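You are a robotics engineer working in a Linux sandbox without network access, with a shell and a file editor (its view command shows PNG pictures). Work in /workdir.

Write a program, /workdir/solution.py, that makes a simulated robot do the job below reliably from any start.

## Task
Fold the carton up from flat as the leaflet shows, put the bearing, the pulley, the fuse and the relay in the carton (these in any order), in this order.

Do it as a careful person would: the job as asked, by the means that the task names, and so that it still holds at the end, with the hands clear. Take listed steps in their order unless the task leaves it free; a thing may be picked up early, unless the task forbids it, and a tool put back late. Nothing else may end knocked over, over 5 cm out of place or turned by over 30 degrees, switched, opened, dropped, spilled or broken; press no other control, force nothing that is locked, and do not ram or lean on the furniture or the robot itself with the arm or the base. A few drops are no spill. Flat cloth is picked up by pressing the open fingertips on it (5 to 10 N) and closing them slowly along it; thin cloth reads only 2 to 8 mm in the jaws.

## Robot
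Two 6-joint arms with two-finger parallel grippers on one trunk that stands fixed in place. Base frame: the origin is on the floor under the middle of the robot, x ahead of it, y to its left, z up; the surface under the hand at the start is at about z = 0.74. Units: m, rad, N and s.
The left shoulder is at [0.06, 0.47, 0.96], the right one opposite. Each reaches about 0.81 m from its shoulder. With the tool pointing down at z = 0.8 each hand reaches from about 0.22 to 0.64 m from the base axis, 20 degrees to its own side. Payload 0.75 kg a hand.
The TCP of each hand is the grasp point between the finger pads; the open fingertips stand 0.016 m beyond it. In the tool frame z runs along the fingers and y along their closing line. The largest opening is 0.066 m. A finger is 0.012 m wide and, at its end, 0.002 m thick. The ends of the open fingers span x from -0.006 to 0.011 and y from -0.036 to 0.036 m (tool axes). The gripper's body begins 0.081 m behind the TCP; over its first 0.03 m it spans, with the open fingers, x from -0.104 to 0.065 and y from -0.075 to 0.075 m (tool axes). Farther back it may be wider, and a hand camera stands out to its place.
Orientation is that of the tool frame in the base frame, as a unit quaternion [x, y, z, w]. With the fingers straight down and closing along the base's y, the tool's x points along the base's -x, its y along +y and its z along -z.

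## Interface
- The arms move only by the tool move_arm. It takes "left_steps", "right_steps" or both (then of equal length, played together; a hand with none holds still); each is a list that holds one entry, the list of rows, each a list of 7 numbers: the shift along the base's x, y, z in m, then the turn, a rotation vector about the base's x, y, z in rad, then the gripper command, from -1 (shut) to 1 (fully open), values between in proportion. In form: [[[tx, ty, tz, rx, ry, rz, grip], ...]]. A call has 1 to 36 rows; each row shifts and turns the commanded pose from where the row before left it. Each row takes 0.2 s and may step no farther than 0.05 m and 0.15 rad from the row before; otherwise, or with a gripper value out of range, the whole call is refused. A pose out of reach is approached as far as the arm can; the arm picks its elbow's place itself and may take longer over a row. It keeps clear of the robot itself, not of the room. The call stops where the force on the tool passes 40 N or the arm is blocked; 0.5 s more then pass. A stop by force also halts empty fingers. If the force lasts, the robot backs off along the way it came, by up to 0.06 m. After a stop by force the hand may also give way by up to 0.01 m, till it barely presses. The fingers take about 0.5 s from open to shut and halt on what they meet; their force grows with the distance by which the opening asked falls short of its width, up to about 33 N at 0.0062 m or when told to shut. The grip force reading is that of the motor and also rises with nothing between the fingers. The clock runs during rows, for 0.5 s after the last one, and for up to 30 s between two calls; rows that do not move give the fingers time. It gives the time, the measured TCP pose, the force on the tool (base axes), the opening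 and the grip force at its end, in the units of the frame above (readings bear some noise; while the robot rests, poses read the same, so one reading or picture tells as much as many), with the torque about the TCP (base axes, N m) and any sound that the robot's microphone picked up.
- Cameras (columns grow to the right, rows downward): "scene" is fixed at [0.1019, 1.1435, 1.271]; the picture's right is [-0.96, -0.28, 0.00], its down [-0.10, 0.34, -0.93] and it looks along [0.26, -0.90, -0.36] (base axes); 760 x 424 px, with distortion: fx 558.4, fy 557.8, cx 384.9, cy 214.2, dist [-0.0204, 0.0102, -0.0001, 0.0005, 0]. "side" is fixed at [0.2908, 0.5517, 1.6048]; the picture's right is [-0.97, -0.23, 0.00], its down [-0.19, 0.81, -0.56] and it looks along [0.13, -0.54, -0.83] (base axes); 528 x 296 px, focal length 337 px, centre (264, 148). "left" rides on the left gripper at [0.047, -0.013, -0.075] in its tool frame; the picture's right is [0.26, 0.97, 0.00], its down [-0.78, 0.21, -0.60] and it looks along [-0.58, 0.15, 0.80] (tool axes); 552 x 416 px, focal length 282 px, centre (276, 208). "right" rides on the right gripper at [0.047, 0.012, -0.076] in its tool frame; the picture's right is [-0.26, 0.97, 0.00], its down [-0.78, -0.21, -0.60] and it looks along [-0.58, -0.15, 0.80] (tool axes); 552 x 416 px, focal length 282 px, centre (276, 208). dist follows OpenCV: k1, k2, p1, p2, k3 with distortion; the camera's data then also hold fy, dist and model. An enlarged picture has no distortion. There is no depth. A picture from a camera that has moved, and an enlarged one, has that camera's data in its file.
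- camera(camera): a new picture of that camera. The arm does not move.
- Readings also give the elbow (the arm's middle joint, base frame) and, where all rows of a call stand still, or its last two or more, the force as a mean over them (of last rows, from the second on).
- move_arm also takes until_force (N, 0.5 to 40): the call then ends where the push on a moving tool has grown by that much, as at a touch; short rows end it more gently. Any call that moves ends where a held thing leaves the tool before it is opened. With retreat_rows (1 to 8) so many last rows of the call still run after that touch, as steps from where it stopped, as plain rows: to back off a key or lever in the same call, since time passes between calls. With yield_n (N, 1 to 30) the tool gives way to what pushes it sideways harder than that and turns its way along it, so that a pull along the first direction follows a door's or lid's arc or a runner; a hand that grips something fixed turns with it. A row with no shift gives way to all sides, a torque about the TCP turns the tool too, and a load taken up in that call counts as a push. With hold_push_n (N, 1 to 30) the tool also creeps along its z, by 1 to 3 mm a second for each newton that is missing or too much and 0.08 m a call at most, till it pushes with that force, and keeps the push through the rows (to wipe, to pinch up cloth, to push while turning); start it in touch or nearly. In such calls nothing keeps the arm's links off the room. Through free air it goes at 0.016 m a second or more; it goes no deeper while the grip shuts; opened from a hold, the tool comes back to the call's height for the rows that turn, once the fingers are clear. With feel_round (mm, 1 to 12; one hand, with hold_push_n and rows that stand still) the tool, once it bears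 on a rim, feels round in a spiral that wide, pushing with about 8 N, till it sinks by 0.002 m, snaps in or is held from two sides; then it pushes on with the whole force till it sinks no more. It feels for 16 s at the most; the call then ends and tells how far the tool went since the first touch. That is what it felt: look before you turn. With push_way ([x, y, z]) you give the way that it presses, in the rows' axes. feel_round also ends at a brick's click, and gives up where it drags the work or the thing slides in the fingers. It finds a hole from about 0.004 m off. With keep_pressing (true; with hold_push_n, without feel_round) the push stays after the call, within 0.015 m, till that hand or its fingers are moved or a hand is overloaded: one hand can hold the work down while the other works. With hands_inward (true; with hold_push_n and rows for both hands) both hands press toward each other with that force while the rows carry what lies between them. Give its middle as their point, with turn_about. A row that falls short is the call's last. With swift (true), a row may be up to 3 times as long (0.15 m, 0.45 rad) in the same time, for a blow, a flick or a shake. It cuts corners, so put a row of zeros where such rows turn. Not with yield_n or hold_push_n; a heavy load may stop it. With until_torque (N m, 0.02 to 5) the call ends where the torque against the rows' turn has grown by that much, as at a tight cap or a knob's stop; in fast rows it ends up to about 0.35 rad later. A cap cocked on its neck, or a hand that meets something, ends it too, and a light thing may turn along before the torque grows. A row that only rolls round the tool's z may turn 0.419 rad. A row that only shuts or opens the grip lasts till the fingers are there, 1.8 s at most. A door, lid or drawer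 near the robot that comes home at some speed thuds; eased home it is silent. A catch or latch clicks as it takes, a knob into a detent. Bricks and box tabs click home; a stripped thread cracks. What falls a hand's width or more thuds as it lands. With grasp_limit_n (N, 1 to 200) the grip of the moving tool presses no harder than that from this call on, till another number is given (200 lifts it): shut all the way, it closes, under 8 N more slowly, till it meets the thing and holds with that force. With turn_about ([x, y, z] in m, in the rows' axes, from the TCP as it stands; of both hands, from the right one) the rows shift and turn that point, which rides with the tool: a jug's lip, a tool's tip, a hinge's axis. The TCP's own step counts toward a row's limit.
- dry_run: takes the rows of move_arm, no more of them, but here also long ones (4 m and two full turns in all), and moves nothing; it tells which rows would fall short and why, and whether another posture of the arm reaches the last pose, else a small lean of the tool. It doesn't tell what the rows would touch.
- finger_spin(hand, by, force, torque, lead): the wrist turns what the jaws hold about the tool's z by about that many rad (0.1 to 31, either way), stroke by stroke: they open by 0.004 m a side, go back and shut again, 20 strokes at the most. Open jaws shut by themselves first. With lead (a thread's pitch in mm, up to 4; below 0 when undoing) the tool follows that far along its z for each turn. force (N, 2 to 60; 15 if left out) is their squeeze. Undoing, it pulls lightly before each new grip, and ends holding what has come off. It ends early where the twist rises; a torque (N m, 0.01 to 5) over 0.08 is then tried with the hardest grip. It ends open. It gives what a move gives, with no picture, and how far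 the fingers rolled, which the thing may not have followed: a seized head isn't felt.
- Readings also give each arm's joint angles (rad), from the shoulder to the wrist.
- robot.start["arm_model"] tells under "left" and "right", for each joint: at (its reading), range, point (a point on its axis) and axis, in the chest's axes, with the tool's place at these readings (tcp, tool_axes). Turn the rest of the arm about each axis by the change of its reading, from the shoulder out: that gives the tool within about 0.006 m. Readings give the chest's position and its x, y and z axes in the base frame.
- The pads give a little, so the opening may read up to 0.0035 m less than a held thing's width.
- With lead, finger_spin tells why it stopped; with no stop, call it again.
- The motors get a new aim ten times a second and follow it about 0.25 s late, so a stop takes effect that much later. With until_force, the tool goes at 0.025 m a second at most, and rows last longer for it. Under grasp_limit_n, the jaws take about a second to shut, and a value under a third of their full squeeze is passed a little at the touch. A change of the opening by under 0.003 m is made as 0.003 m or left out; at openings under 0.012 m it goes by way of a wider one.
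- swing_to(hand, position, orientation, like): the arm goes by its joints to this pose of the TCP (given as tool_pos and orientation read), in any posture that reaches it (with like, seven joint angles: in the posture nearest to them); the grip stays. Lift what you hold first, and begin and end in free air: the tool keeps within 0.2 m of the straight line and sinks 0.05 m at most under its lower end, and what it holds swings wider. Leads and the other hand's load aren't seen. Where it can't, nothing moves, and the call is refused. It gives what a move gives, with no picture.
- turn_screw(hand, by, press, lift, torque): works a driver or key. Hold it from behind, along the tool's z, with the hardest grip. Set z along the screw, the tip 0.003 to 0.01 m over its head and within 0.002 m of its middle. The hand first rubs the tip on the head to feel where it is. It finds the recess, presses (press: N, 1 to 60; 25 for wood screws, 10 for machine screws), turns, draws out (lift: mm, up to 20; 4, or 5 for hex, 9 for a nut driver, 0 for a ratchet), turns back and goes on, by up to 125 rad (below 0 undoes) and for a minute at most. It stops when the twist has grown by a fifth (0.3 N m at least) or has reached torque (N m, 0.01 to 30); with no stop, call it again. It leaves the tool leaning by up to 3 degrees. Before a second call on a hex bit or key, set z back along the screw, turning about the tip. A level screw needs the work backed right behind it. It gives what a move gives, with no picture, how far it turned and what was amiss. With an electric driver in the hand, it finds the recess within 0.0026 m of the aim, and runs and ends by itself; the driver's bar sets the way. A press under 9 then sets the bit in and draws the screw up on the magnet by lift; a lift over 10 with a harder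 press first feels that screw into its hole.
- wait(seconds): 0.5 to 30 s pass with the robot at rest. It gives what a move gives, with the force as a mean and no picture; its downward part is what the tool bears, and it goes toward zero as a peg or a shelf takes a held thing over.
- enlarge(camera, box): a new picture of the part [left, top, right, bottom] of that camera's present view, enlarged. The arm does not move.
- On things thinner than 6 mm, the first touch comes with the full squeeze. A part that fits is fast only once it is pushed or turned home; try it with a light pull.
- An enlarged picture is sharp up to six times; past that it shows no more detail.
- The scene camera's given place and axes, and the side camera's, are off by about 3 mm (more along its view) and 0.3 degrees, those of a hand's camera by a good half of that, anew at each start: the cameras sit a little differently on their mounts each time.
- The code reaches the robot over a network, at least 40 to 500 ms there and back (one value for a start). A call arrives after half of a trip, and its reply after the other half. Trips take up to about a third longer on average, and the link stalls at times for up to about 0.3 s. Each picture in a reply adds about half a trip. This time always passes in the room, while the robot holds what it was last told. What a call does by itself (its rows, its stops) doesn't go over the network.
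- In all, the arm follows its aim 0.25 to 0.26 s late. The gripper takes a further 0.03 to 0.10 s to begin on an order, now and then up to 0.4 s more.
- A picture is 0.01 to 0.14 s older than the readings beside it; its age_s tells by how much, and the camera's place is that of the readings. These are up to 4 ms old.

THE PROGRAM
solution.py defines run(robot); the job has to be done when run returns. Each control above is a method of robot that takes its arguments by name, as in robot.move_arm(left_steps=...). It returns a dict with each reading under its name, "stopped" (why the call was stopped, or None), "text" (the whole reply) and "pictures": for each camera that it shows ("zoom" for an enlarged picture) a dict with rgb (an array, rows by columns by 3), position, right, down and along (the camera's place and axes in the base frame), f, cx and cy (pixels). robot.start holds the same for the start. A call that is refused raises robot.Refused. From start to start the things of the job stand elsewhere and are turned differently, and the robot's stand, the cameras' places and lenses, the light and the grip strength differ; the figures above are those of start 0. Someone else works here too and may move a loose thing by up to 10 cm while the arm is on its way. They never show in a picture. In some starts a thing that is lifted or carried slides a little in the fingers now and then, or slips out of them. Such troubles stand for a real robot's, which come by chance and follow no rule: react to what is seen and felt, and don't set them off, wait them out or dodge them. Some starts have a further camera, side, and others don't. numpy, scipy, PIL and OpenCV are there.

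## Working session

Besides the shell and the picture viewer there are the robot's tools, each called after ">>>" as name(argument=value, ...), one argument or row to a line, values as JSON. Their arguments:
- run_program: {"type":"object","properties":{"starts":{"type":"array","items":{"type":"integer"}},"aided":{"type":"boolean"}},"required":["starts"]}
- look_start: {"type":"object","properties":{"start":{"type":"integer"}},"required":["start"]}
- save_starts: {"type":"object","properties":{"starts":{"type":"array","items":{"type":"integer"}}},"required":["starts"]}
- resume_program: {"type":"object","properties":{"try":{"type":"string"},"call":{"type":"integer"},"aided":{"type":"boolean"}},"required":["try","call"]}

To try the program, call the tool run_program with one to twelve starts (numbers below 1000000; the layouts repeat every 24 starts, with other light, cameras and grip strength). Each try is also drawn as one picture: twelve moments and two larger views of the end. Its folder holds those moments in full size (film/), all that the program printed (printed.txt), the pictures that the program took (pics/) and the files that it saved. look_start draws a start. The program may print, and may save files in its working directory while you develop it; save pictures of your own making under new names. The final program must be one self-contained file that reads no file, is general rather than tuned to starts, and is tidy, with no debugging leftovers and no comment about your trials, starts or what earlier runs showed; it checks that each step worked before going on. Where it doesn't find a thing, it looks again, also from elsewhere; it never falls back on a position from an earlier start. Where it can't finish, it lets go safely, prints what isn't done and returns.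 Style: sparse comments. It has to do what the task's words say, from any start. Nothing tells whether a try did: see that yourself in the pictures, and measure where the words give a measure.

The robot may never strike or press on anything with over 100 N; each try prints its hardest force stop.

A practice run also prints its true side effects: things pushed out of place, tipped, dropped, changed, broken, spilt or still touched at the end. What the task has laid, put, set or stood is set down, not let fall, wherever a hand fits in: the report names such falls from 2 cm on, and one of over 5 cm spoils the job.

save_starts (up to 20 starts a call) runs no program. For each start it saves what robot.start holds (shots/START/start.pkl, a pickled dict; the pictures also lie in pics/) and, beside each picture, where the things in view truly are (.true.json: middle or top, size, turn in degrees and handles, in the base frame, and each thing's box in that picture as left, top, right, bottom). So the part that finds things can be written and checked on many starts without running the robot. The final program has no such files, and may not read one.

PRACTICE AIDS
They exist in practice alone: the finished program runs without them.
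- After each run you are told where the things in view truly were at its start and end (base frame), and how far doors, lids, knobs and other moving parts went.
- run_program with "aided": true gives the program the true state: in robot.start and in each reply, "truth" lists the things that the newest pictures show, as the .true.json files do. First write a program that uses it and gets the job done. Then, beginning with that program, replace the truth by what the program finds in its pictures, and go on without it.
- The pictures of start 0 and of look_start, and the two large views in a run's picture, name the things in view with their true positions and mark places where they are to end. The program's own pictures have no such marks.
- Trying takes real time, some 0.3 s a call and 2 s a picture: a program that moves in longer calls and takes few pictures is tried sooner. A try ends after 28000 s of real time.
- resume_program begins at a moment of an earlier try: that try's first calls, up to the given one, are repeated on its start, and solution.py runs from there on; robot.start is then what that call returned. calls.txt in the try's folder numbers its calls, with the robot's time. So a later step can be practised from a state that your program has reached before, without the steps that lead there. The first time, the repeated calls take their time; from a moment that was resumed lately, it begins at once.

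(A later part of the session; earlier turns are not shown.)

>>> run_program(
  starts=[120,121,122,123,125,126,127,128,129,130,131,133],
  aided=true,
)

```text
start 120: the program ran to its end; ended at 819 s after 444 calls; force stops 0; side effects: none; picture: runs/065_start120/film.png
truly, at the start (base frame, m): carton middle [0.379, 0.028, 0.741], turned -77.0 degrees; bearing middle [0.432, 0.333, 0.75], turned 131.0 degrees; carton inside top [0.383, 0.029, 0.743], turned -77.0 degrees; pulley middle [0.65, 0.175, 0.755], turned 73.0 degrees; fuse middle [0.265, -0.358, 0.754], turned 30.0 degrees; relay middle [0.457, -0.311, 0.756], turned -82.0 degrees; carton right wall top middle [0.419, -0.148, 0.741], turned to 0.0 degrees (shut 90.0, open 0.0); carton right inner wall middle [0.426, -0.179, 0.741], turned to 0.0 degrees (shut 90.0, open 0.0); carton right outer wall middle [0.412, -0.116, 0.741], turned to 0.0 degrees (shut 90.0, open 0.0); carton left outer wall middle [0.346, 0.171, 0.741], turned to 0.0 degrees (shut 90.0, open 0.0); carton left wall top middle [0.339, 0.203, 0.741], turned to 0.0 degrees (shut 90.0, open 0.0); carton right front ear middle [0.311, -0.141, 0.741], turned to 0.0 degrees (shut 90.0, open 0.0); carton left back ear middle [0.447, 0.197, 0.741], turned to 0.0 degrees (shut 90.0, open 0.0); carton left inner wall middle [0.332, 0.234, 0.741], turned to 0.0 degrees (shut 90.0, open 0.0); carton right back ear middle [0.514, -0.095, 0.741], turned to 0.0 degrees (shut 90.0, open 0.0); carton back wall middle [0.482, 0.051, 0.741], turned to 0.0 degrees (shut 90.0, open 0.0)
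truly, at the end (base frame, m): carton middle [0.401, -0.001, 0.741], turned -86.0 degrees; bearing middle [0.361, 0.055, 0.753], turned 141.0 degrees; carton inside top [0.405, 0.0, 0.743], turned -86.0 degrees; pulley middle [0.425, 0.058, 0.758], turned 85.0 degrees; fuse middle [0.405, -0.061, 0.757], turned 4.0 degrees; relay middle [0.406, -0.005, 0.759], turned 4.0 degrees; carton right wall top middle [0.409, -0.116, 0.799], turned to 92.9 degrees (shut 90.0, open 0.0); carton left wall top middle [0.393, 0.114, 0.799], turned to 92.6 degrees (shut 90.0, open 0.0); carton right outer wall middle [0.41, -0.119, 0.771], turned to 89.5 degrees (shut 90.0, open 0.0); carton left outer wall middle [0.393, 0.118, 0.771], turned to 89.5 degrees (shut 90.0, open 0.0); carton right inner wall middle [0.409, -0.112, 0.771], turned to 86.4 degrees (shut 90.0, open 0.0); carton left inner wall middle [0.394, 0.111, 0.771], turned to 86.7 degrees (shut 90.0, open 0.0); carton left back ear middle [0.435, 0.117, 0.77], turned to 89.6 degrees (shut 90.0, open 0.0); carton right back ear middle [0.452, -0.113, 0.77], turned to 89.6 degrees (shut 90.0, open 0.0); carton left front ear middle [0.351, 0.111, 0.77], turned to 89.6 degrees (shut 90.0, open 0.0); carton front wall middle [0.325, -0.006, 0.771], turned to 89.3 degrees (shut 90.0, open 0.0)
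truly, parts that move: carton right wall top turns from 90 (shut) to 0 (open) degrees: 0 at the start, 0 to 99.2 on the way, 92.9 at the end; carton right inner wall turns from 90 (shut) to 0 (open) degrees: 0 at the start, 0 to 109.5 on the way, 86.4 at the end; carton right outer wall turns from 90 (shut) to 0 (open) degrees: 0 at the start, -2.8 to 90.5 on the way, 89.5 at the end; carton left outer wall turns from 90 (shut) to 0 (open) degrees: 0 at the start, -0.1 to 90.6 on the way, 89.5 at the end; carton left wall top turns from 90 (shut) to 0 (open) degrees: 0 at the start, 0 to 98 on the way, 92.6 at the end; carton right front ear turns from 90 (shut) to 0 (open) degrees: 0 at the start, -75.1 to 90 on the way, 89.6 at the end; carton left back ear turns from 90 (shut) to 0 (open) degrees: 0 at the start, -65.1 to 92.2 on the way, 89.6 at the end; carton left inner wall turns from 90 (shut) to 0 (open) degrees: 0 at the start, -0.2 to 112.3 on the way, 86.7 at the end
The carton is folded and holds all four parts.

start 121: the program ran to its end; ended at 829 s after 414 calls; force stops 0; side effects: none; picture: runs/065_start121/film.png
truly, at the start (base frame, m): carton middle [0.515, -0.008, 0.741], turned -92.0 degrees; bearing middle [0.648, 0.268, 0.75], turned 8.0 degrees; carton inside top [0.519, -0.008, 0.743], turned -92.0 degrees; pulley middle [0.471, 0.318, 0.755], turned 171.0 degrees; fuse middle [0.408, -0.442, 0.754], turned -135.0 degrees; relay middle [0.593, -0.323, 0.756], turned 159.0 degrees; carton left front ear middle [0.416, 0.146, 0.741], turned to 0.0 degrees (shut 90.0, open 0.0); carton right front ear middle [0.404, -0.153, 0.741], turned to 0.0 degrees (shut 90.0, open 0.0); carton front wall middle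 [0.409, -0.003, 0.741], turned to 0.0 degrees (shut 90.0, open 0.0); carton left outer wall middle [0.521, 0.14, 0.741], turned to 0.0 degrees (shut 90.0, open 0.0); carton left wall top middle [0.522, 0.172, 0.741], turned to 0.0 degrees (shut 90.0, open 0.0); carton left inner wall middle [0.523, 0.204, 0.741], turned to 0.0 degrees (shut 90.0, open 0.0); carton right outer wall middle [0.509, -0.155, 0.741], turned to 0.0 degrees (shut 90.0, open 0.0); carton right wall top middle [0.507, -0.187, 0.741], turned to 0.0 degrees (shut 90.0, open 0.0); carton right inner wall middle [0.506, -0.219, 0.741], turned to 0.0 degrees (shut 90.0, open 0.0); carton left back ear middle [0.625, 0.137, 0.741], turned to 0.0 degrees (shut 90.0, open 0.0)
truly, at the end (base frame, m): carton middle [0.409, 0.001, 0.741], turned -89.0 degrees; bearing middle [0.37, 0.056, 0.753], turned 15.0 degrees; carton inside top [0.413, 0.001, 0.743], turned -89.0 degrees; pulley middle [0.434, 0.058, 0.758], turned -179.0 degrees; fuse middle [0.406, -0.059, 0.757], turned -177.0 degrees; relay middle [0.402, 0.008, 0.759], turned 176.0 degrees; carton right wall top middle [0.411, -0.114, 0.799], turned to 92.6 degrees (shut 90.0, open 0.0); carton left wall top middle [0.406, 0.116, 0.799], turned to 92.3 degrees (shut 90.0, open 0.0); carton right outer wall middle [0.411, -0.118, 0.771], turned to 89.5 degrees (shut 90.0, open 0.0); carton left outer wall middle [0.406, 0.119, 0.771], turned to 89.5 degrees (shut 90.0, open 0.0); carton right inner wall middle [0.411, -0.111, 0.771], turned to 86.7 degrees (shut 90.0, open 0.0); carton right front ear middle [0.369, -0.115, 0.77], turned to 89.6 degrees (shut 90.0, open 0.0); carton left inner wall middle [0.406, 0.112, 0.771], turned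 to 87.0 degrees (shut 90.0, open 0.0); carton right back ear middle [0.453, -0.113, 0.77], turned to 89.6 degrees (shut 90.0, open 0.0); carton left front ear middle [0.364, 0.115, 0.77], turned to 89.6 degrees (shut 90.0, open 0.0); carton left back ear middle [0.449, 0.117, 0.77], turned to 89.6 degrees (shut 90.0, open 0.0)
truly, parts that move: carton left front ear turns from 90 (shut) to 0 (open) degrees: 0 at the start, -75.3 to 90 on the way, 89.6 at the end; carton right front ear turns from 90 (shut) to 0 (open) degrees: 0 at the start, -75.3 to 90 on the way, 89.6 at the end; carton front wall turns from 90 (shut) to 0 (open) degrees: 0 at the start, 0 to 160.4 on the way, 89.3 at the end; carton left outer wall turns from 90 (shut) to 0 (open) degrees: 0 at the start, -0.2 to 90.5 on the way, 89.5 at the end; carton left wall top turns from 90 (shut) to 0 (open) degrees: 0 at the start, 0 to 98.3 on the way, 92.3 at the end; carton left inner wall turns from 90 (shut) to 0 (open) degrees: 0 at the start, -0.2 to 110 on the way, 87 at the end; carton right outer wall turns from 90 (shut) to 0 (open) degrees: 0 at the start, -2.4 to 90.5 on the way, 89.5 at the end; carton right wall top turns from 90 (shut) to 0 (open) degrees: 0 at the start, 0 to 99.2 on the way, 92.6 at the end
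The carton is folded and holds all four parts.

start 122: the program ran to its end; ended at 910 s after 438 calls; force stops 0; side effects: none; picture: runs/065_start122/film.png
truly, at the start (base frame, m): carton middle [0.488, 0.025, 0.741], turned -107.0 degrees; bearing middle [0.485, 0.424, 0.75], turned -37.0 degrees; carton inside top [0.492, 0.024, 0.743], turned -107.0 degrees; pulley middle [0.416, 0.273, 0.755], turned 101.0 degrees; fuse middle [0.407, -0.311, 0.754], turned 73.0 degrees; relay middle [0.567, -0.322, 0.756], turned -113.0 degrees; carton right inner wall middle [0.428, -0.178, 0.741], turned to 0.0 degrees (shut 90.0, open 0.0); carton right wall top middle [0.437, -0.148, 0.741], turned to 0.0 degrees (shut 90.0, open 0.0); carton right outer wall middle [0.446, -0.117, 0.741], turned to 0.0 degrees (shut 90.0, open 0.0); carton right front ear middle [0.346, -0.089, 0.741], turned to 0.0 degrees (shut 90.0, open 0.0); carton right back ear middle [0.545, -0.148, 0.741], turned to 0.0 degrees (shut 90.0, open 0.0); carton front wall middle [0.387, 0.055, 0.741], turned to 0.0 degrees (shut 90.0, open 0.0); carton left front ear middle [0.431, 0.198, 0.741], turned to 0.0 degrees (shut 90.0, open 0.0); carton back wall middle [0.589, -0.005, 0.741], turned to 0.0 degrees (shut 90.0, open 0.0); carton left outer wall middle [0.53, 0.166, 0.741], turned to 0.0 degrees (shut 90.0, open 0.0); carton left wall top middle [0.539, 0.197, 0.741], turned to 0.0 degrees (shut 90.0, open 0.0)
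truly, at the end (base frame, m): carton middle [0.406, -0.015, 0.741], turned -88.0 degrees; bearing middle [0.364, 0.041, 0.753], turned -33.0 degrees; carton inside top [0.41, -0.015, 0.743], turned -88.0 degrees; pulley middle [0.431, 0.042, 0.758], turned 108.0 degrees; fuse middle [0.405, -0.074, 0.757], turned 1.0 degrees; relay middle [0.398, -0.017, 0.759], turned -178.0 degrees; carton right wall top middle [0.409, -0.13, 0.799], turned to 93.0 degrees (shut 90.0, open 0.0); carton left wall top middle [0.402, 0.1, 0.799], turned to 92.9 degrees (shut 90.0, open 0.0); carton right outer wall middle [0.41, -0.134, 0.771], turned to 89.5 degrees (shut 90.0, open 0.0); carton left outer wall middle [0.402, 0.103, 0.771], turned to 89.5 degrees (shut 90.0, open 0.0); carton right inner wall middle [0.409, -0.126, 0.771], turned to 86.3 degrees (shut 90.0, open 0.0); carton left inner wall middle [0.402, 0.096, 0.771], turned to 86.4 degrees (shut 90.0, open 0.0); carton left front ear middle [0.36, 0.099, 0.77], turned to 89.6 degrees (shut 90.0, open 0.0); carton left back ear middle [0.444, 0.101, 0.77], turned to 89.6 degrees (shut 90.0, open 0.0); carton right back ear middle [0.452, -0.129, 0.77], turned to 89.6 degrees (shut 90.0, open 0.0); carton front wall middle [0.329, -0.017, 0.771], turned to 89.4 degrees (shut 90.0, open 0.0)
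truly, parts that move: carton right inner wall turns from 90 (shut) to 0 (open) degrees: 0 at the start, 0 to 110 on the way, 86.3 at the end; carton right wall top turns from 90 (shut) to 0 (open) degrees: 0 at the start, -0.5 to 98.6 on the way, 93 at the end; carton right outer wall turns from 90 (shut) to 0 (open) degrees: 0 at the start, -2.6 to 90.5 on the way, 89.5 at the end; carton right front ear turns from 90 (shut) to 0 (open) degrees: 0 at the start, -76.1 to 90 on the way, 89.6 at the end; carton right back ear turns from 90 (shut) to 0 (open) degrees: 0 at the start, -68 to 90 on the way, 89.6 at the end; carton front wall turns from 90 (shut) to 0 (open) degrees: 0 at the start, -0.1 to 160.6 on the way, 89.4 at the end; carton left front ear turns from 90 (shut) to 0 (open) degrees: 0 at the start, -76.1 to 90 on the way, 89.6 at the end; carton back wall turns from 90 (shut) to 0 (open) degrees: 0 at the start, 0 to 158.6 on the way, 89.4 at the end
Trying to put the fuse in the carton: stopped in row 4 (right hand): the held thing left the tool.
The carton is folded and holds all four parts.

start 123: the program ran to its end; ended at 828 s after 406 calls; force stops 0; side effects: none; picture: runs/065_start123/film.png
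truly, at the start (base frame, m): carton middle [0.465, -0.056, 0.741], turned -58.0 degrees; bearing middle [0.39, 0.422, 0.75], turned -73.0 degrees; carton inside top [0.468, -0.054, 0.743], turned -58.0 degrees; pulley middle [0.404, 0.302, 0.755], turned 175.0 degrees; fuse middle [0.515, -0.346, 0.754], turned -17.0 degrees; relay middle [0.548, -0.439, 0.756], turned -1.0 degrees; carton left inner wall middle [0.351, 0.122, 0.741], turned to 0.0 degrees (shut 90.0, open 0.0); carton left wall top middle [0.368, 0.095, 0.741], turned to 0.0 degrees (shut 90.0, open 0.0); carton left outer wall middle [0.385, 0.068, 0.741], turned to 0.0 degrees (shut 90.0, open 0.0); carton left front ear middle [0.296, 0.014, 0.741], turned to 0.0 degrees (shut 90.0, open 0.0); carton left back ear middle [0.472, 0.126, 0.741], turned to 0.0 degrees (shut 90.0, open 0.0); carton front wall middle [0.375, -0.113, 0.741], turned to 0.0 degrees (shut 90.0, open 0.0); carton right front ear middle [0.457, -0.238, 0.741], turned to 0.0 degrees (shut 90.0, open 0.0); carton back wall middle [0.554, 0.0, 0.741], turned to 0.0 degrees (shut 90.0, open 0.0); carton right outer wall middle [0.544, -0.181, 0.741], turned to 0.0 degrees (shut 90.0, open 0.0); carton right wall top middle [0.561, -0.208, 0.741], turned to 0.0 degrees (shut 90.0, open 0.0)
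truly, at the end (base frame, m): carton middle [0.403, -0.002, 0.741], turned -86.0 degrees; bearing middle [0.362, 0.053, 0.753], turned -62.0 degrees; carton inside top [0.407, -0.002, 0.743], turned -86.0 degrees; pulley middle [0.427, 0.057, 0.758], turned -176.0 degrees; fuse middle [0.407, -0.061, 0.757], turned 5.0 degrees; relay middle [0.412, -0.004, 0.759], turned 4.0 degrees; carton right wall top middle [0.412, -0.117, 0.799], turned to 92.7 degrees (shut 90.0, open 0.0); carton left wall top middle [0.394, 0.113, 0.799], turned to 92.4 degrees (shut 90.0, open 0.0); carton right outer wall middle [0.412, -0.12, 0.771], turned to 89.5 degrees (shut 90.0, open 0.0); carton left outer wall middle [0.394, 0.116, 0.771], turned to 89.5 degrees (shut 90.0, open 0.0); carton right inner wall middle [0.411, -0.113, 0.771], turned to 86.6 degrees (shut 90.0, open 0.0); carton left inner wall middle [0.394, 0.109, 0.771], turned to 86.9 degrees (shut 90.0, open 0.0); carton left back ear middle [0.436, 0.116, 0.77], turned to 89.6 degrees (shut 90.0, open 0.0); carton right front ear middle [0.37, -0.12, 0.77], turned to 89.6 degrees (shut 90.0, open 0.0); carton right back ear middle [0.454, -0.114, 0.77], turned to 89.6 degrees (shut 90.0, open 0.0); carton left front ear middle [0.352, 0.109, 0.77], turned to 89.6 degrees (shut 90.0, open 0.0)
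truly, parts that move: carton left inner wall turns from 90 (shut) to 0 (open) degrees: 0 at the start, -0.3 to 109.7 on the way, 86.9 at the end; carton left wall top turns from 90 (shut) to 0 (open) degrees: 0 at the start, -0.3 to 99.5 on the way, 92.4 at the end; carton left outer wall turns from 90 (shut) to 0 (open) degrees: 0 at the start, -0.2 to 90.5 on the way, 89.5 at the end; carton left front ear turns from 90 (shut) to 0 (open) degrees: 0 at the start, -76.1 to 90 on the way, 89.6 at the end; carton left back ear turns from 90 (shut) to 0 (open) degrees: 0 at the start, -67.7 to 90 on the way, 89.6 at the end; carton front wall turns from 90 (shut) to 0 (open) degrees: 0 at the start, 0 to 160.7 on the way, 89.4 at the end; carton right front ear turns from 90 (shut) to 0 (open) degrees: 0 at the start, -76.1 to 90 on the way, 89.6 at the end; carton back wall turns from 90 (shut) to 0 (open) degrees: 0 at the start, 0 to 159.6 on the way, 89.4 at the end
The carton is folded and holds all four parts.

start 125: the program ran to its end; ended at 802 s after 450 calls; force stops 1, the hardest at 40 N; side effects: none; picture: runs/065_start125/film.png
truly, at the start (base frame, m): carton middle [0.46, 0.031, 0.741], turned -97.0 degrees; bearing middle [0.559, 0.384, 0.75], turned 68.0 degrees; carton inside top [0.464, 0.03, 0.743], turned -97.0 degrees; pulley middle [0.34, 0.299, 0.755], turned -3.0 degrees; fuse middle [0.496, -0.313, 0.754], turned -29.0 degrees; relay middle [0.734, -0.326, 0.756], turned 86.0 degrees; carton left front ear middle [0.376, 0.193, 0.741], turned to 0.0 degrees (shut 90.0, open 0.0); carton left outer wall middle [0.479, 0.177, 0.741], turned to 0.0 degrees (shut 90.0, open 0.0); carton left wall top middle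 [0.483, 0.209, 0.741], turned to 0.0 degrees (shut 90.0, open 0.0); carton front wall middle [0.355, 0.045, 0.741], turned to 0.0 degrees (shut 90.0, open 0.0); carton left inner wall middle [0.487, 0.241, 0.741], turned to 0.0 degrees (shut 90.0, open 0.0); carton right front ear middle [0.337, -0.104, 0.741], turned to 0.0 degrees (shut 90.0, open 0.0); carton left back ear middle [0.583, 0.166, 0.741], turned to 0.0 degrees (shut 90.0, open 0.0); carton right wall top middle [0.436, -0.147, 0.741], turned to 0.0 degrees (shut 90.0, open 0.0); carton right inner wall middle [0.432, -0.179, 0.741], turned to 0.0 degrees (shut 90.0, open 0.0); carton right outer wall middle [0.441, -0.115, 0.741], turned to 0.0 degrees (shut 90.0, open 0.0)
truly, at the end (base frame, m): carton middle [0.402, -0.001, 0.741], turned -89.0 degrees; bearing middle [0.367, 0.055, 0.753], turned 77.0 degrees; carton inside top [0.406, -0.001, 0.743], turned -89.0 degrees; pulley middle [0.435, 0.056, 0.758], turned 8.0 degrees; fuse middle [0.396, -0.062, 0.757], turned 0.0 degrees; relay middle [0.407, 0.0, 0.759], turned -1.0 degrees; carton right wall top middle [0.403, -0.117, 0.799], turned to 92.7 degrees (shut 90.0, open 0.0); carton left wall top middle [0.401, 0.114, 0.799], turned to 91.7 degrees (shut 90.0, open 0.0); carton right outer wall middle [0.403, -0.12, 0.771], turned to 89.5 degrees (shut 90.0, open 0.0); carton left outer wall middle [0.401, 0.117, 0.771], turned to 89.5 degrees (shut 90.0, open 0.0); carton right inner wall middle [0.403, -0.113, 0.771], turned to 86.6 degrees (shut 90.0, open 0.0); carton left inner wall middle [0.401, 0.11, 0.771], turned to 87.6 degrees (shut 90.0, open 0.0); carton right front ear middle [0.361, -0.117, 0.77], turned to 89.6 degrees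 (shut 90.0, open 0.0); carton left front ear middle [0.358, 0.113, 0.77], turned to 89.6 degrees (shut 90.0, open 0.0); carton left back ear middle [0.443, 0.114, 0.77], turned to 89.6 degrees (shut 90.0, open 0.0); carton right back ear middle [0.445, -0.116, 0.77], turned to 89.6 degrees (shut 90.0, open 0.0)
truly, parts that move: carton left front ear turns from 90 (shut) to 0 (open) degrees: 0 at the start, -75 to 90 on the way, 89.6 at the end; carton left outer wall turns from 90 (shut) to 0 (open) degrees: 0 at the start, -0.3 to 90.5 on the way, 89.5 at the end; carton left wall top turns from 90 (shut) to 0 (open) degrees: 0 at the start, 0 to 97.9 on the way, 91.7 at the end; carton front wall turns from 90 (shut) to 0 (open) degrees: 0 at the start, 0 to 160.3 on the way, 89.3 at the end; carton left inner wall turns from 90 (shut) to 0 (open) degrees: 0 at the start, 0 to 113.1 on the way, 87.6 at the end; carton right front ear turns from 90 (shut) to 0 (open) degrees: 0 at the start, -75 to 90 on the way, 89.6 at the end; carton left back ear turns from 90 (shut) to 0 (open) degrees: 0 at the start, -62.7 to 90.1 on the way, 89.6 at the end; carton right wall top turns from 90 (shut) to 0 (open) degrees: 0 at the start, 0 to 99.8 on the way, 92.7 at the end
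Trying to raise the back wall: stopped in row 2 (right hand): the force on the tool passed its limit at 40 N (the readings are from after the stop).
The carton is folded and holds all four parts.

start 126: the program ran to its end; ended at 831 s after 438 calls; force stops 0; side effects: none; picture: runs/065_start126/film.png
truly, at the start (base frame, m): carton middle [0.473, 0.042, 0.741], turned -106.0 degrees; bearing middle [0.63, 0.309, 0.75], turned 70.0 degrees; carton inside top [0.477, 0.041, 0.743], turned -106.0 degrees; pulley middle [0.53, 0.348, 0.755], turned -167.0 degrees; fuse middle [0.344, -0.254, 0.754], turned -55.0 degrees; relay middle [0.432, -0.324, 0.756], turned 77.0 degrees; carton front wall middle [0.371, 0.071, 0.741], turned to 0.0 degrees (shut 90.0, open 0.0); carton left front ear middle [0.413, 0.214, 0.741], turned to 0.0 degrees (shut 90.0, open 0.0); carton right front ear middle [0.332, -0.074, 0.741], turned to 0.0 degrees (shut 90.0, open 0.0); carton right wall top middle [0.424, -0.131, 0.741], turned to 0.0 degrees (shut 90.0, open 0.0); carton right outer wall middle [0.433, -0.1, 0.741], turned to 0.0 degrees (shut 90.0, open 0.0); carton right inner wall middle [0.415, -0.162, 0.741], turned to 0.0 degrees (shut 90.0, open 0.0); carton left outer wall middle [0.513, 0.184, 0.741], turned to 0.0 degrees (shut 90.0, open 0.0); carton left wall top middle [0.522, 0.215, 0.741], turned to 0.0 degrees (shut 90.0, open 0.0); carton left inner wall middle [0.531, 0.246, 0.741], turned to 0.0 degrees (shut 90.0, open 0.0); carton right back ear middle [0.533, -0.13, 0.741], turned to 0.0 degrees (shut 90.0, open 0.0)
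truly, at the end (base frame, m): carton middle [0.386, 0.124, 0.741], turned -78.0 degrees; bearing middle [0.336, 0.173, 0.753], turned 97.0 degrees; carton inside top [0.39, 0.125, 0.743], turned -78.0 degrees; pulley middle [0.408, 0.197, 0.758], turned -153.0 degrees; fuse middle [0.388, 0.148, 0.766], turned -17.0 degrees; relay middle [0.421, 0.043, 0.76], turned 7.0 degrees; carton left wall top middle [0.363, 0.237, 0.799], turned to 90.6 degrees (shut 90.0, open 0.0); carton left outer wall middle [0.362, 0.24, 0.771], turned to 89.5 degrees (shut 90.0, open 0.0); carton left back ear middle [0.404, 0.245, 0.77], turned to 89.6 degrees (shut 90.0, open 0.0); carton left inner wall middle [0.363, 0.233, 0.771], turned to 88.7 degrees (shut 90.0, open 0.0); carton left front ear middle [0.321, 0.228, 0.77], turned to 89.6 degrees (shut 90.0, open 0.0); carton right wall top middle [0.409, 0.011, 0.799], turned to 91.5 degrees (shut 90.0, open 0.0); carton back wall middle [0.461, 0.14, 0.771], turned to 89.4 degrees (shut 90.0, open 0.0); carton right outer wall middle [0.41, 0.008, 0.771], turned to 89.5 degrees (shut 90.0, open 0.0); carton right front ear middle [0.368, 0.003, 0.77], turned to 89.6 degrees (shut 90.0, open 0.0); carton right inner wall middle [0.409, 0.015, 0.771], turned to 87.8 degrees (shut 90.0, open 0.0)
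truly, parts that move: carton front wall turns from 90 (shut) to 0 (open) degrees: 0 at the start, -0.1 to 160.4 on the way, 89.4 at the end; carton left front ear turns from 90 (shut) to 0 (open) degrees: 0 at the start, -75.5 to 90.1 on the way, 89.6 at the end; carton right front ear turns from 90 (shut) to 0 (open) degrees: 0 at the start, -75.5 to 90.1 on the way, 89.6 at the end; carton right wall top turns from 90 (shut) to 0 (open) degrees: 0 at the start, -0.3 to 98.4 on the way, 91.5 at the end; carton right outer wall turns from 90 (shut) to 0 (open) degrees: 0 at the start, -2.4 to 90.5 on the way, 89.5 at the end; carton right inner wall turns from 90 (shut) to 0 (open) degrees: 0 at the start, 0 to 110.9 on the way, 87.8 at the end; carton left outer wall turns from 90 (shut) to 0 (open) degrees: 0 at the start, -0.1 to 90.5 on the way, 89.5 at the end; carton left wall top turns from 90 (shut) to 0 (open) degrees: 0 at the start, 0 to 98 on the way, 90.6 at the end
Trying to move the fuse aside: stopped in row 8 (right hand): the held thing left the tool.
The carton is folded and holds all four parts.

start 127: the program ran to its end; ended at 783 s after 442 calls; force stops 0; side effects: none; picture: runs/065_start127/film.png
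truly, at the start (base frame, m): carton middle [0.424, -0.058, 0.741], turned 86.0 degrees; bearing middle [0.265, 0.394, 0.75], turned -20.0 degrees; carton inside top [0.42, -0.058, 0.743], turned 86.0 degrees; pulley middle [0.443, 0.343, 0.755], turned -75.0 degrees; fuse middle [0.557, -0.303, 0.754], turned -150.0 degrees; relay middle [0.277, -0.263, 0.756], turned -42.0 degrees; carton right inner wall middle [0.44, 0.153, 0.741], turned to 0.0 degrees (shut 90.0, open 0.0); carton right wall top middle [0.437, 0.121, 0.741], turned to 0.0 degrees (shut 90.0, open 0.0); carton right back ear middle [0.331, 0.098, 0.741], turned to 0.0 degrees (shut 90.0, open 0.0); carton right outer wall middle [0.435, 0.089, 0.741], turned to 0.0 degrees (shut 90.0, open 0.0); carton right front ear middle [0.539, 0.083, 0.741], turned to 0.0 degrees (shut 90.0, open 0.0); carton back wall middle [0.319, -0.051, 0.741], turned to 0.0 degrees (shut 90.0, open 0.0); carton left back ear middle [0.309, -0.2, 0.741], turned to 0.0 degrees (shut 90.0, open 0.0); carton left outer wall middle [0.414, -0.206, 0.741], turned to 0.0 degrees (shut 90.0, open 0.0); carton front wall middle [0.53, -0.066, 0.741], turned to 0.0 degrees (shut 90.0, open 0.0); carton left wall top middle [0.411, -0.238, 0.741], turned to 0.0 degrees (shut 90.0, open 0.0)
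truly, at the end (base frame, m): carton middle [0.397, 0.012, 0.741], turned 92.0 degrees; bearing middle [0.36, 0.068, 0.753], turned 3.0 degrees; carton inside top [0.393, 0.012, 0.743], turned 92.0 degrees; pulley middle [0.425, 0.07, 0.758], turned -67.0 degrees; fuse middle [0.392, -0.051, 0.757], turned -178.0 degrees; relay middle [0.4, 0.008, 0.759], turned 1.0 degrees; carton right wall top middle [0.394, 0.127, 0.799], turned to 92.4 degrees (shut 90.0, open 0.0); carton left wall top middle [0.401, -0.103, 0.799], turned to 91.7 degrees (shut 90.0, open 0.0); carton right outer wall middle [0.393, 0.13, 0.771], turned to 89.5 degrees (shut 90.0, open 0.0); carton left outer wall middle [0.401, -0.107, 0.771], turned to 89.5 degrees (shut 90.0, open 0.0); carton right inner wall middle [0.394, 0.123, 0.771], turned to 86.9 degrees (shut 90.0, open 0.0); carton right front ear middle [0.436, 0.128, 0.77], turned to 89.6 degrees (shut 90.0, open 0.0); carton left inner wall middle [0.401, -0.1, 0.771], turned to 87.6 degrees (shut 90.0, open 0.0); carton right back ear middle [0.351, 0.125, 0.77], turned to 89.6 degrees (shut 90.0, open 0.0); carton left back ear middle [0.359, -0.105, 0.77], turned to 89.6 degrees (shut 90.0, open 0.0); carton left front ear middle [0.443, -0.102, 0.77], turned to 89.6 degrees (shut 90.0, open 0.0)
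truly, parts that move: carton right inner wall turns from 90 (shut) to 0 (open) degrees: 0 at the start, 0 to 110.2 on the way, 86.9 at the end; carton right wall top turns from 90 (shut) to 0 (open) degrees: 0 at the start, 0 to 98.8 on the way, 92.4 at the end; carton right back ear turns from 90 (shut) to 0 (open) degrees: 0 at the start, -75.1 to 90.3 on the way, 89.6 at the end; carton right outer wall turns from 90 (shut) to 0 (open) degrees: 0 at the start, -0.1 to 90.5 on the way, 89.5 at the end; carton right front ear turns from 90 (shut) to 0 (open) degrees: 0 at the start, -60.9 to 91 on the way, 89.6 at the end; carton back wall turns from 90 (shut) to 0 (open) degrees: 0 at the start, -0.1 to 160.3 on the way, 89.3 at the end; carton left back ear turns from 90 (shut) to 0 (open) degrees: 0 at the start, -75.1 to 90 on the way, 89.6 at the end; carton left outer wall turns from 90 (shut) to 0 (open) degrees: 0 at the start, -1.8 to 90.4 on the way, 89.5 at the end
The carton is folded and holds all four parts.

start 128: the program ran to its end; ended at 739 s after 459 calls; force stops 1, the hardest at 40 N; side effects: none; picture: runs/065_start128/film.png
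truly, at the start (base frame, m): carton middle [0.444, 0.073, 0.741], turned 90.0 degrees; bearing middle [0.476, 0.395, 0.75], turned 97.0 degrees; carton inside top [0.44, 0.073, 0.743], turned 90.0 degrees; pulley middle [0.643, 0.161, 0.755], turned -118.0 degrees; fuse middle [0.393, -0.399, 0.754], turned -10.0 degrees; relay middle [0.546, -0.268, 0.756], turned -18.0 degrees; carton back wall middle [0.338, 0.072, 0.741], turned to 0.0 degrees (shut 90.0, open 0.0); carton right back ear middle [0.339, 0.222, 0.741], turned to 0.0 degrees (shut 90.0, open 0.0); carton left back ear middle [0.341, -0.077, 0.741], turned to 0.0 degrees (shut 90.0, open 0.0); carton right outer wall middle [0.443, 0.221, 0.741], turned to 0.0 degrees (shut 90.0, open 0.0); carton left inner wall middle [0.446, -0.138, 0.741], turned to 0.0 degrees (shut 90.0, open 0.0); carton left wall top middle [0.445, -0.107, 0.741], turned to 0.0 degrees (shut 90.0, open 0.0); carton right wall top middle [0.443, 0.253, 0.741], turned to 0.0 degrees (shut 90.0, open 0.0); carton left outer wall middle [0.445, -0.074, 0.741], turned to 0.0 degrees (shut 90.0, open 0.0); carton right inner wall middle [0.442, 0.285, 0.741], turned to 0.0 degrees (shut 90.0, open 0.0); carton front wall middle [0.55, 0.074, 0.741], turned to 0.0 degrees (shut 90.0, open 0.0)
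truly, at the end (base frame, m): carton middle [0.409, 0.007, 0.741], turned 93.0 degrees; bearing middle [0.374, 0.063, 0.753], turned 110.0 degrees; carton inside top [0.405, 0.007, 0.743], turned 93.0 degrees; pulley middle [0.437, 0.067, 0.758], turned -110.0 degrees; fuse middle [0.401, -0.054, 0.757], turned 3.0 degrees; relay middle [0.411, 0.006, 0.759], turned 3.0 degrees; carton left wall top middle [0.415, -0.108, 0.799], turned to 92.7 degrees (shut 90.0, open 0.0); carton right wall top middle [0.403, 0.122, 0.799], turned to 92.8 degrees (shut 90.0, open 0.0); carton left outer wall middle [0.415, -0.111, 0.771], turned to 89.5 degrees (shut 90.0, open 0.0); carton right outer wall middle [0.403, 0.126, 0.771], turned to 89.5 degrees (shut 90.0, open 0.0); carton left inner wall middle [0.415, -0.104, 0.771], turned to 86.6 degrees (shut 90.0, open 0.0); carton right inner wall middle [0.404, 0.119, 0.771], turned to 86.5 degrees (shut 90.0, open 0.0); carton left back ear middle [0.373, -0.11, 0.77], turned to 89.6 degrees (shut 90.0, open 0.0); carton right front ear middle [0.446, 0.124, 0.77], turned to 89.6 degrees (shut 90.0, open 0.0); carton right back ear middle [0.361, 0.12, 0.77], turned to 89.6 degrees (shut 90.0, open 0.0); carton left front ear middle [0.457, -0.106, 0.77], turned to 89.6 degrees (shut 90.0, open 0.0)
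truly, parts that move: carton back wall turns from 90 (shut) to 0 (open) degrees: 0 at the start, 0 to 160.5 on the way, 89.3 at the end; carton right back ear turns from 90 (shut) to 0 (open) degrees: 0 at the start, -75.5 to 90.4 on the way, 89.6 at the end; carton left back ear turns from 90 (shut) to 0 (open) degrees: 0 at the start, -75.5 to 90 on the way, 89.6 at the end; carton right outer wall turns from 90 (shut) to 0 (open) degrees: 0 at the start, -0.1 to 90.5 on the way, 89.5 at the end; carton left inner wall turns from 90 (shut) to 0 (open) degrees: 0 at the start, 0 to 111.5 on the way, 86.6 at the end; carton left wall top turns from 90 (shut) to 0 (open) degrees: 0 at the start, 0 to 99.4 on the way, 92.7 at the end; carton right wall top turns from 90 (shut) to 0 (open) degrees: 0 at the start, 0 to 99.4 on the way, 92.8 at the end; carton left outer wall turns from 90 (shut) to 0 (open) degrees: 0 at the start, -2.8 to 90.4 on the way, 89.5 at the end
Trying to raise the back wall: stopped in row 2 (right hand): the force on the tool passed its limit at 40 N (the readings are from after the stop).
The carton is folded and holds all four parts.

start 129: the program ran to its end; ended at 850 s after 382 calls; force stops 0; side effects: none; picture: runs/065_start129/film.png
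truly, at the start (base frame, m): carton middle [0.457, 0.055, 0.741], turned 105.0 degrees; bearing middle [0.325, 0.465, 0.75], turned 128.0 degrees; carton inside top [0.453, 0.054, 0.743], turned 105.0 degrees; pulley middle [0.44, 0.418, 0.755], turned 60.0 degrees; fuse middle [0.346, -0.43, 0.754], turned -28.0 degrees; relay middle [0.585, -0.326, 0.756], turned -21.0 degrees; carton right back ear middle [0.317, 0.172, 0.741], turned to 0.0 degrees (shut 90.0, open 0.0); carton right wall top middle [0.41, 0.228, 0.741], turned to 0.0 degrees (shut 90.0, open 0.0); carton right inner wall middle [0.402, 0.259, 0.741], turned to 0.0 degrees (shut 90.0, open 0.0); carton right outer wall middle [0.418, 0.197, 0.741], turned to 0.0 degrees (shut 90.0, open 0.0); carton left back ear middle [0.395, -0.117, 0.741], turned to 0.0 degrees (shut 90.0, open 0.0); carton back wall middle [0.354, 0.027, 0.741], turned to 0.0 degrees (shut 90.0, open 0.0); carton right front ear middle [0.519, 0.226, 0.741], turned to 0.0 degrees (shut 90.0, open 0.0); carton left outer wall middle [0.495, -0.088, 0.741], turned to 0.0 degrees (shut 90.0, open 0.0); carton left wall top middle [0.503, -0.119, 0.741], turned to 0.0 degrees (shut 90.0, open 0.0); carton left inner wall middle [0.511, -0.15, 0.741], turned to 0.0 degrees (shut 90.0, open 0.0)
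truly, at the end (base frame, m): carton middle [0.393, -0.002, 0.741], turned 94.0 degrees; bearing middle [0.353, 0.054, 0.753], turned 137.0 degrees; carton inside top [0.389, -0.002, 0.743], turned 94.0 degrees; pulley middle [0.419, 0.058, 0.758], turned 72.0 degrees; fuse middle [0.39, -0.064, 0.757], turned 4.0 degrees; relay middle [0.397, -0.004, 0.759], turned 4.0 degrees; carton left wall top middle [0.401, -0.117, 0.799], turned to 92.4 degrees (shut 90.0, open 0.0); carton right wall top middle [0.385, 0.113, 0.799], turned to 91.8 degrees (shut 90.0, open 0.0); carton left outer wall middle [0.402, -0.12, 0.771], turned to 89.5 degrees (shut 90.0, open 0.0); carton right outer wall middle [0.385, 0.116, 0.771], turned to 89.5 degrees (shut 90.0, open 0.0); carton left inner wall middle [0.401, -0.113, 0.771], turned to 86.9 degrees (shut 90.0, open 0.0); carton right inner wall middle [0.386, 0.109, 0.771], turned to 87.5 degrees (shut 90.0, open 0.0); carton left back ear middle [0.359, -0.12, 0.77], turned to 89.6 degrees (shut 90.0, open 0.0); carton right front ear middle [0.427, 0.116, 0.77], turned to 89.6 degrees (shut 90.0, open 0.0); carton right back ear middle [0.343, 0.11, 0.77], turned to 89.6 degrees (shut 90.0, open 0.0); carton left front ear middle [0.443, -0.114, 0.77], turned to 89.6 degrees (shut 90.0, open 0.0)
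truly, parts that move: carton right back ear turns from 90 (shut) to 0 (open) degrees: 0 at the start, -73.5 to 90 on the way, 89.6 at the end; carton right wall top turns from 90 (shut) to 0 (open) degrees: 0 at the start, 0 to 98.9 on the way, 91.8 at the end; carton right inner wall turns from 90 (shut) to 0 (open) degrees: 0 at the start, -0.3 to 109.8 on the way, 87.5 at the end; carton right outer wall turns from 90 (shut) to 0 (open) degrees: 0 at the start, -0.2 to 90.5 on the way, 89.5 at the end; carton left back ear turns from 90 (shut) to 0 (open) degrees: 0 at the start, -73.5 to 90 on the way, 89.6 at the end; carton back wall turns from 90 (shut) to 0 (open) degrees: 0 at the start, 0 to 159.9 on the way, 89.4 at the end; carton right front ear turns from 90 (shut) to 0 (open) degrees: 0 at the start, -67.1 to 90 on the way, 89.6 at the end; carton left outer wall turns from 90 (shut) to 0 (open) degrees: 0 at the start, -2 to 90.5 on the way, 89.5 at the end
The carton is folded and holds all four parts.

start 130: the program ran to its end; ended at 712 s after 409 calls; force stops 0; side effects: none; picture: runs/065_start130/film.png
truly, at the start (base frame, m): carton middle [0.411, -0.012, 0.741], turned -109.0 degrees; bearing middle [0.311, 0.418, 0.75], turned -43.0 degrees; carton inside top [0.414, -0.013, 0.743], turned -109.0 degrees; pulley middle [0.347, 0.306, 0.755], turned -117.0 degrees; fuse middle [0.392, -0.296, 0.754], turned -19.0 degrees; relay middle [0.589, -0.386, 0.756], turned 122.0 degrees; carton left front ear middle [0.36, 0.163, 0.741], turned to 0.0 degrees (shut 90.0, open 0.0); carton left wall top middle [0.469, 0.158, 0.741], turned to 0.0 degrees (shut 90.0, open 0.0); carton left outer wall middle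 [0.458, 0.127, 0.741], turned to 0.0 degrees (shut 90.0, open 0.0); carton left inner wall middle [0.479, 0.188, 0.741], turned to 0.0 degrees (shut 90.0, open 0.0); carton front wall middle [0.311, 0.022, 0.741], turned to 0.0 degrees (shut 90.0, open 0.0); carton right front ear middle [0.264, -0.12, 0.741], turned to 0.0 degrees (shut 90.0, open 0.0); carton left back ear middle [0.558, 0.096, 0.741], turned to 0.0 degrees (shut 90.0, open 0.0); carton right outer wall middle [0.363, -0.152, 0.741], turned to 0.0 degrees (shut 90.0, open 0.0); carton right wall top middle [0.353, -0.182, 0.741], turned to 0.0 degrees (shut 90.0, open 0.0); carton right inner wall middle [0.342, -0.213, 0.741], turned to 0.0 degrees (shut 90.0, open 0.0)
truly, at the end (base frame, m): carton middle [0.389, 0.001, 0.741], turned -86.0 degrees; bearing middle [0.35, 0.057, 0.753], turned -28.0 degrees; carton inside top [0.393, 0.001, 0.743], turned -86.0 degrees; pulley middle [0.415, 0.059, 0.758], turned -105.0 degrees; fuse middle [0.387, -0.056, 0.757], turned 3.0 degrees; relay middle [0.378, 0.0, 0.759], turned -176.0 degrees; carton right wall top middle [0.396, -0.114, 0.799], turned to 92.9 degrees (shut 90.0, open 0.0); carton left wall top middle [0.382, 0.116, 0.799], turned to 91.3 degrees (shut 90.0, open 0.0); carton right outer wall middle [0.396, -0.117, 0.771], turned to 89.5 degrees (shut 90.0, open 0.0); carton left outer wall middle [0.382, 0.119, 0.771], turned to 89.5 degrees (shut 90.0, open 0.0); carton right inner wall middle [0.396, -0.11, 0.771], turned to 86.4 degrees (shut 90.0, open 0.0); carton left inner wall middle [0.382, 0.112, 0.771], turned to 87.9 degrees (shut 90.0, open 0.0); carton right front ear middle [0.354, -0.116, 0.77], turned to 89.6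 degrees (shut 90.0, open 0.0); carton left back ear middle [0.424, 0.119, 0.77], turned to 89.6 degrees (shut 90.0, open 0.0); carton right back ear middle [0.438, -0.111, 0.77], turned to 89.6 degrees (shut 90.0, open 0.0); carton left front ear middle [0.34, 0.113, 0.77], turned to 89.6 degrees (shut 90.0, open 0.0)
truly, parts that move: carton left front ear turns from 90 (shut) to 0 (open) degrees: 0 at the start, -74.4 to 90.5 on the way, 89.6 at the end; carton left wall top turns from 90 (shut) to 0 (open) degrees: 0 at the start, 0 to 97.9 on the way, 91.3 at the end; carton left outer wall turns from 90 (shut) to 0 (open) degrees: 0 at the start, -0.2 to 90.5 on the way, 89.5 at the end; carton left inner wall turns from 90 (shut) to 0 (open) degrees: 0 at the start, -0.1 to 112 on the way, 87.9 at the end; carton front wall turns from 90 (shut) to 0 (open) degrees: 0 at the start, 0 to 160.2 on the way, 89.3 at the end; carton right front ear turns from 90 (shut) to 0 (open) degrees: 0 at the start, -74.4 to 90 on the way, 89.6 at the end; carton left back ear turns from 90 (shut) to 0 (open) degrees: 0 at the start, -67.5 to 90.3 on the way, 89.6 at the end; carton right outer wall turns from 90 (shut) to 0 (open) degrees: 0 at the start, -2.5 to 90.5 on the way, 89.5 at the end
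The carton is folded and holds all four parts.

start 131: the program ran to its end; ended at 744 s after 444 calls; force stops 1, the hardest at 40 N; side effects: none; picture: runs/065_start131/film.png
truly, at the start (base frame, m): carton middle [0.491, -0.047, 0.741], turned 97.0 degrees; bearing middle [0.455, 0.407, 0.75], turned 85.0 degrees; carton inside top [0.487, -0.047, 0.743], turned 97.0 degrees; pulley middle [0.501, 0.31, 0.755], turned 110.0 degrees; fuse middle [0.485, -0.372, 0.754], turned 13.0 degrees; relay middle [0.371, -0.32, 0.756], turned -169.0 degrees; carton back wall middle [0.386, -0.06, 0.741], turned to 0.0 degrees (shut 90.0, open 0.0); carton left back ear middle [0.405, -0.208, 0.741], turned to 0.0 degrees (shut 90.0, open 0.0); carton left outer wall middle [0.509, -0.193, 0.741], turned to 0.0 degrees (shut 90.0, open 0.0); carton left wall top middle [0.513, -0.226, 0.741], turned to 0.0 degrees (shut 90.0, open 0.0); carton left inner wall middle [0.516, -0.257, 0.741], turned to 0.0 degrees (shut 90.0, open 0.0); carton right back ear middle [0.37, 0.089, 0.741], turned to 0.0 degrees (shut 90.0, open 0.0); carton right outer wall middle [0.474, 0.099, 0.741], turned to 0.0 degrees (shut 90.0, open 0.0); carton front wall middle [0.596, -0.034, 0.741], turned to 0.0 degrees (shut 90.0, open 0.0); carton left front ear middle [0.612, -0.183, 0.741], turned to 0.0 degrees (shut 90.0, open 0.0); carton right wall top middle [0.47, 0.132, 0.741], turned to 0.0 degrees (shut 90.0, open 0.0)
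truly, at the end (base frame, m): carton middle [0.399, 0.003, 0.741], turned 92.0 degrees; bearing middle [0.354, 0.058, 0.753], turned 96.0 degrees; carton inside top [0.395, 0.003, 0.743], turned 92.0 degrees; pulley middle [0.42, 0.062, 0.758], turned 117.0 degrees; fuse middle [0.392, -0.059, 0.757], turned 2.0 degrees; relay middle [0.386, 0.001, 0.759], turned -178.0 degrees; carton right wall top middle [0.394, 0.118, 0.799], turned to 92.2 degrees (shut 90.0, open 0.0); carton left wall top middle [0.404, -0.112, 0.799], turned to 91.7 degrees (shut 90.0, open 0.0); carton right outer wall middle [0.394, 0.122, 0.771], turned to 89.5 degrees (shut 90.0, open 0.0); carton left outer wall middle [0.404, -0.115, 0.771], turned to 89.5 degrees (shut 90.0, open 0.0); carton right inner wall middle [0.395, 0.114, 0.771], turned to 87.1 degrees (shut 90.0, open 0.0); carton left inner wall middle [0.403, -0.108, 0.771], turned to 87.5 degrees (shut 90.0, open 0.0); carton right front ear middle [0.437, 0.12, 0.77], turned to 89.6 degrees (shut 90.0, open 0.0); carton left back ear middle [0.361, -0.114, 0.77], turned to 89.6 degrees (shut 90.0, open 0.0); carton right back ear middle [0.352, 0.116, 0.77], turned to 89.6 degrees (shut 90.0, open 0.0); carton left front ear middle [0.446, -0.11, 0.77], turned to 89.6 degrees (shut 90.0, open 0.0)
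truly, parts that move: carton back wall turns from 90 (shut) to 0 (open) degrees: 0 at the start, 0 to 160.2 on the way, 89.3 at the end; carton left back ear turns from 90 (shut) to 0 (open) degrees: 0 at the start, -74.7 to 90 on the way, 89.6 at the end; carton left outer wall turns from 90 (shut) to 0 (open) degrees: 0 at the start, -2.2 to 90.4 on the way, 89.5 at the end; carton left wall top turns from 90 (shut) to 0 (open) degrees: 0 at the start, 0 to 98.7 on the way, 91.7 at the end; carton left inner wall turns from 90 (shut) to 0 (open) degrees: 0 at the start, -0.1 to 111.8 on the way, 87.5 at the end; carton right back ear turns from 90 (shut) to 0 (open) degrees: 0 at the start, -74.7 to 93.9 on the way, 89.6 at the end; carton right outer wall turns from 90 (shut) to 0 (open) degrees: 0 at the start, -0.2 to 90.8 on the way, 89.5 at the end; carton front wall turns from 90 (shut) to 0 (open) degrees: 0 at the start, 0 to 159 on the way, 89.3 at the end
Trying to move the pulley aside: stopped in row 2 (left hand): the force on the tool passed its limit at 40 N (the readings are from after the stop).
The carton is folded and holds all four parts.

start 133: the program ran to its end; ended at 874 s after 433 calls; force stops 1, the hardest at 40 N; side effects: none; picture: runs/065_start133/film.png
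truly, at the start (base frame, m): carton middle [0.489, 0.0, 0.741], turned -98.0 degrees; bearing middle [0.47, 0.335, 0.75], turned -13.0 degrees; carton inside top [0.493, -0.001, 0.743], turned -98.0 degrees; pulley middle [0.365, 0.371, 0.755], turned -135.0 degrees; fuse middle [0.446, -0.34, 0.754], turned 72.0 degrees; relay middle [0.439, -0.469, 0.756], turned -129.0 degrees; carton left front ear middle [0.405, 0.162, 0.741], turned to 0.0 degrees (shut 90.0, open 0.0); carton front wall middle [0.384, 0.014, 0.741], turned to 0.0 degrees (shut 90.0, open 0.0); carton right front ear middle [0.366, -0.134, 0.741], turned to 0.0 degrees (shut 90.0, open 0.0); carton left outer wall middle [0.509, 0.146, 0.741], turned to 0.0 degrees (shut 90.0, open 0.0); carton left wall top middle [0.513, 0.178, 0.741], turned to 0.0 degrees (shut 90.0, open 0.0); carton left inner wall middle [0.517, 0.21, 0.741], turned to 0.0 degrees (shut 90.0, open 0.0); carton right outer wall middle [0.469, -0.146, 0.741], turned to 0.0 degrees (shut 90.0, open 0.0); carton right wall top middle [0.465, -0.178, 0.741], turned to 0.0 degrees (shut 90.0, open 0.0); carton right inner wall middle [0.461, -0.21, 0.741], turned to 0.0 degrees (shut 90.0, open 0.0); carton left back ear middle [0.612, 0.134, 0.741], turned to 0.0 degrees (shut 90.0, open 0.0)
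truly, at the end (base frame, m): carton middle [0.399, 0.006, 0.741], turned -88.0 degrees; bearing middle [0.361, 0.064, 0.753], turned 5.0 degrees; carton inside top [0.403, 0.006, 0.743], turned -88.0 degrees; pulley middle [0.43, 0.065, 0.758], turned -115.0 degrees; fuse middle [0.395, -0.056, 0.757], turned 1.0 degrees; relay middle [0.385, 0.004, 0.759], turned -176.0 degrees; carton left wall top middle [0.396, 0.121, 0.799], turned to 91.8 degrees (shut 90.0, open 0.0); carton right wall top middle [0.402, -0.109, 0.799], turned to 92.0 degrees (shut 90.0, open 0.0); carton left outer wall middle [0.396, 0.125, 0.771], turned to 89.5 degrees (shut 90.0, open 0.0); carton right outer wall middle [0.402, -0.112, 0.771], turned to 89.5 degrees (shut 90.0, open 0.0); carton left inner wall middle [0.396, 0.118, 0.771], turned to 87.5 degrees (shut 90.0, open 0.0); carton left back ear middle [0.438, 0.122, 0.77], turned to 89.6 degrees (shut 90.0, open 0.0); carton right inner wall middle [0.402, -0.105, 0.771], turned to 87.3 degrees (shut 90.0, open 0.0); carton left front ear middle [0.354, 0.12, 0.77], turned to 89.6 degrees (shut 90.0, open 0.0); carton right front ear middle [0.36, -0.11, 0.77], turned to 89.6 degrees (shut 90.0, open 0.0); carton right back ear middle [0.444, -0.108, 0.77], turned to 89.6 degrees (shut 90.0, open 0.0)
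truly, parts that move: carton left front ear turns from 90 (shut) to 0 (open) degrees: 0 at the start, -75.5 to 90 on the way, 89.6 at the end; carton front wall turns from 90 (shut) to 0 (open) degrees: 0 at the start, 0 to 160.4 on the way, 89.3 at the end; carton right front ear turns from 90 (shut) to 0 (open) degrees: 0 at the start, -75.5 to 90 on the way, 89.6 at the end; carton left outer wall turns from 90 (shut) to 0 (open) degrees: 0 at the start, -0.2 to 90.5 on the way, 89.5 at the end; carton left wall top turns from 90 (shut) to 0 (open) degrees: 0 at the start, 0 to 98.5 on the way, 91.8 at the end; carton left inner wall turns from 90 (shut) to 0 (open) degrees: 0 at the start, -0.1 to 110.2 on the way, 87.5 at the end; carton right outer wall turns from 90 (shut) to 0 (open) degrees: 0 at the start, -2.5 to 90.4 on the way, 89.5 at the end; carton right wall top turns from 90 (shut) to 0 (open) degrees: 0 at the start, 0 to 99.2 on the way, 92 at the end
Trying to move the bearing aside: the jaws missed the bearing.
Trying to raise the back wall: stopped in row 2 (right hand): the force on the tool passed its limit at 40 N (the readings are from after the stop).
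The carton is folded and holds all four parts.
```

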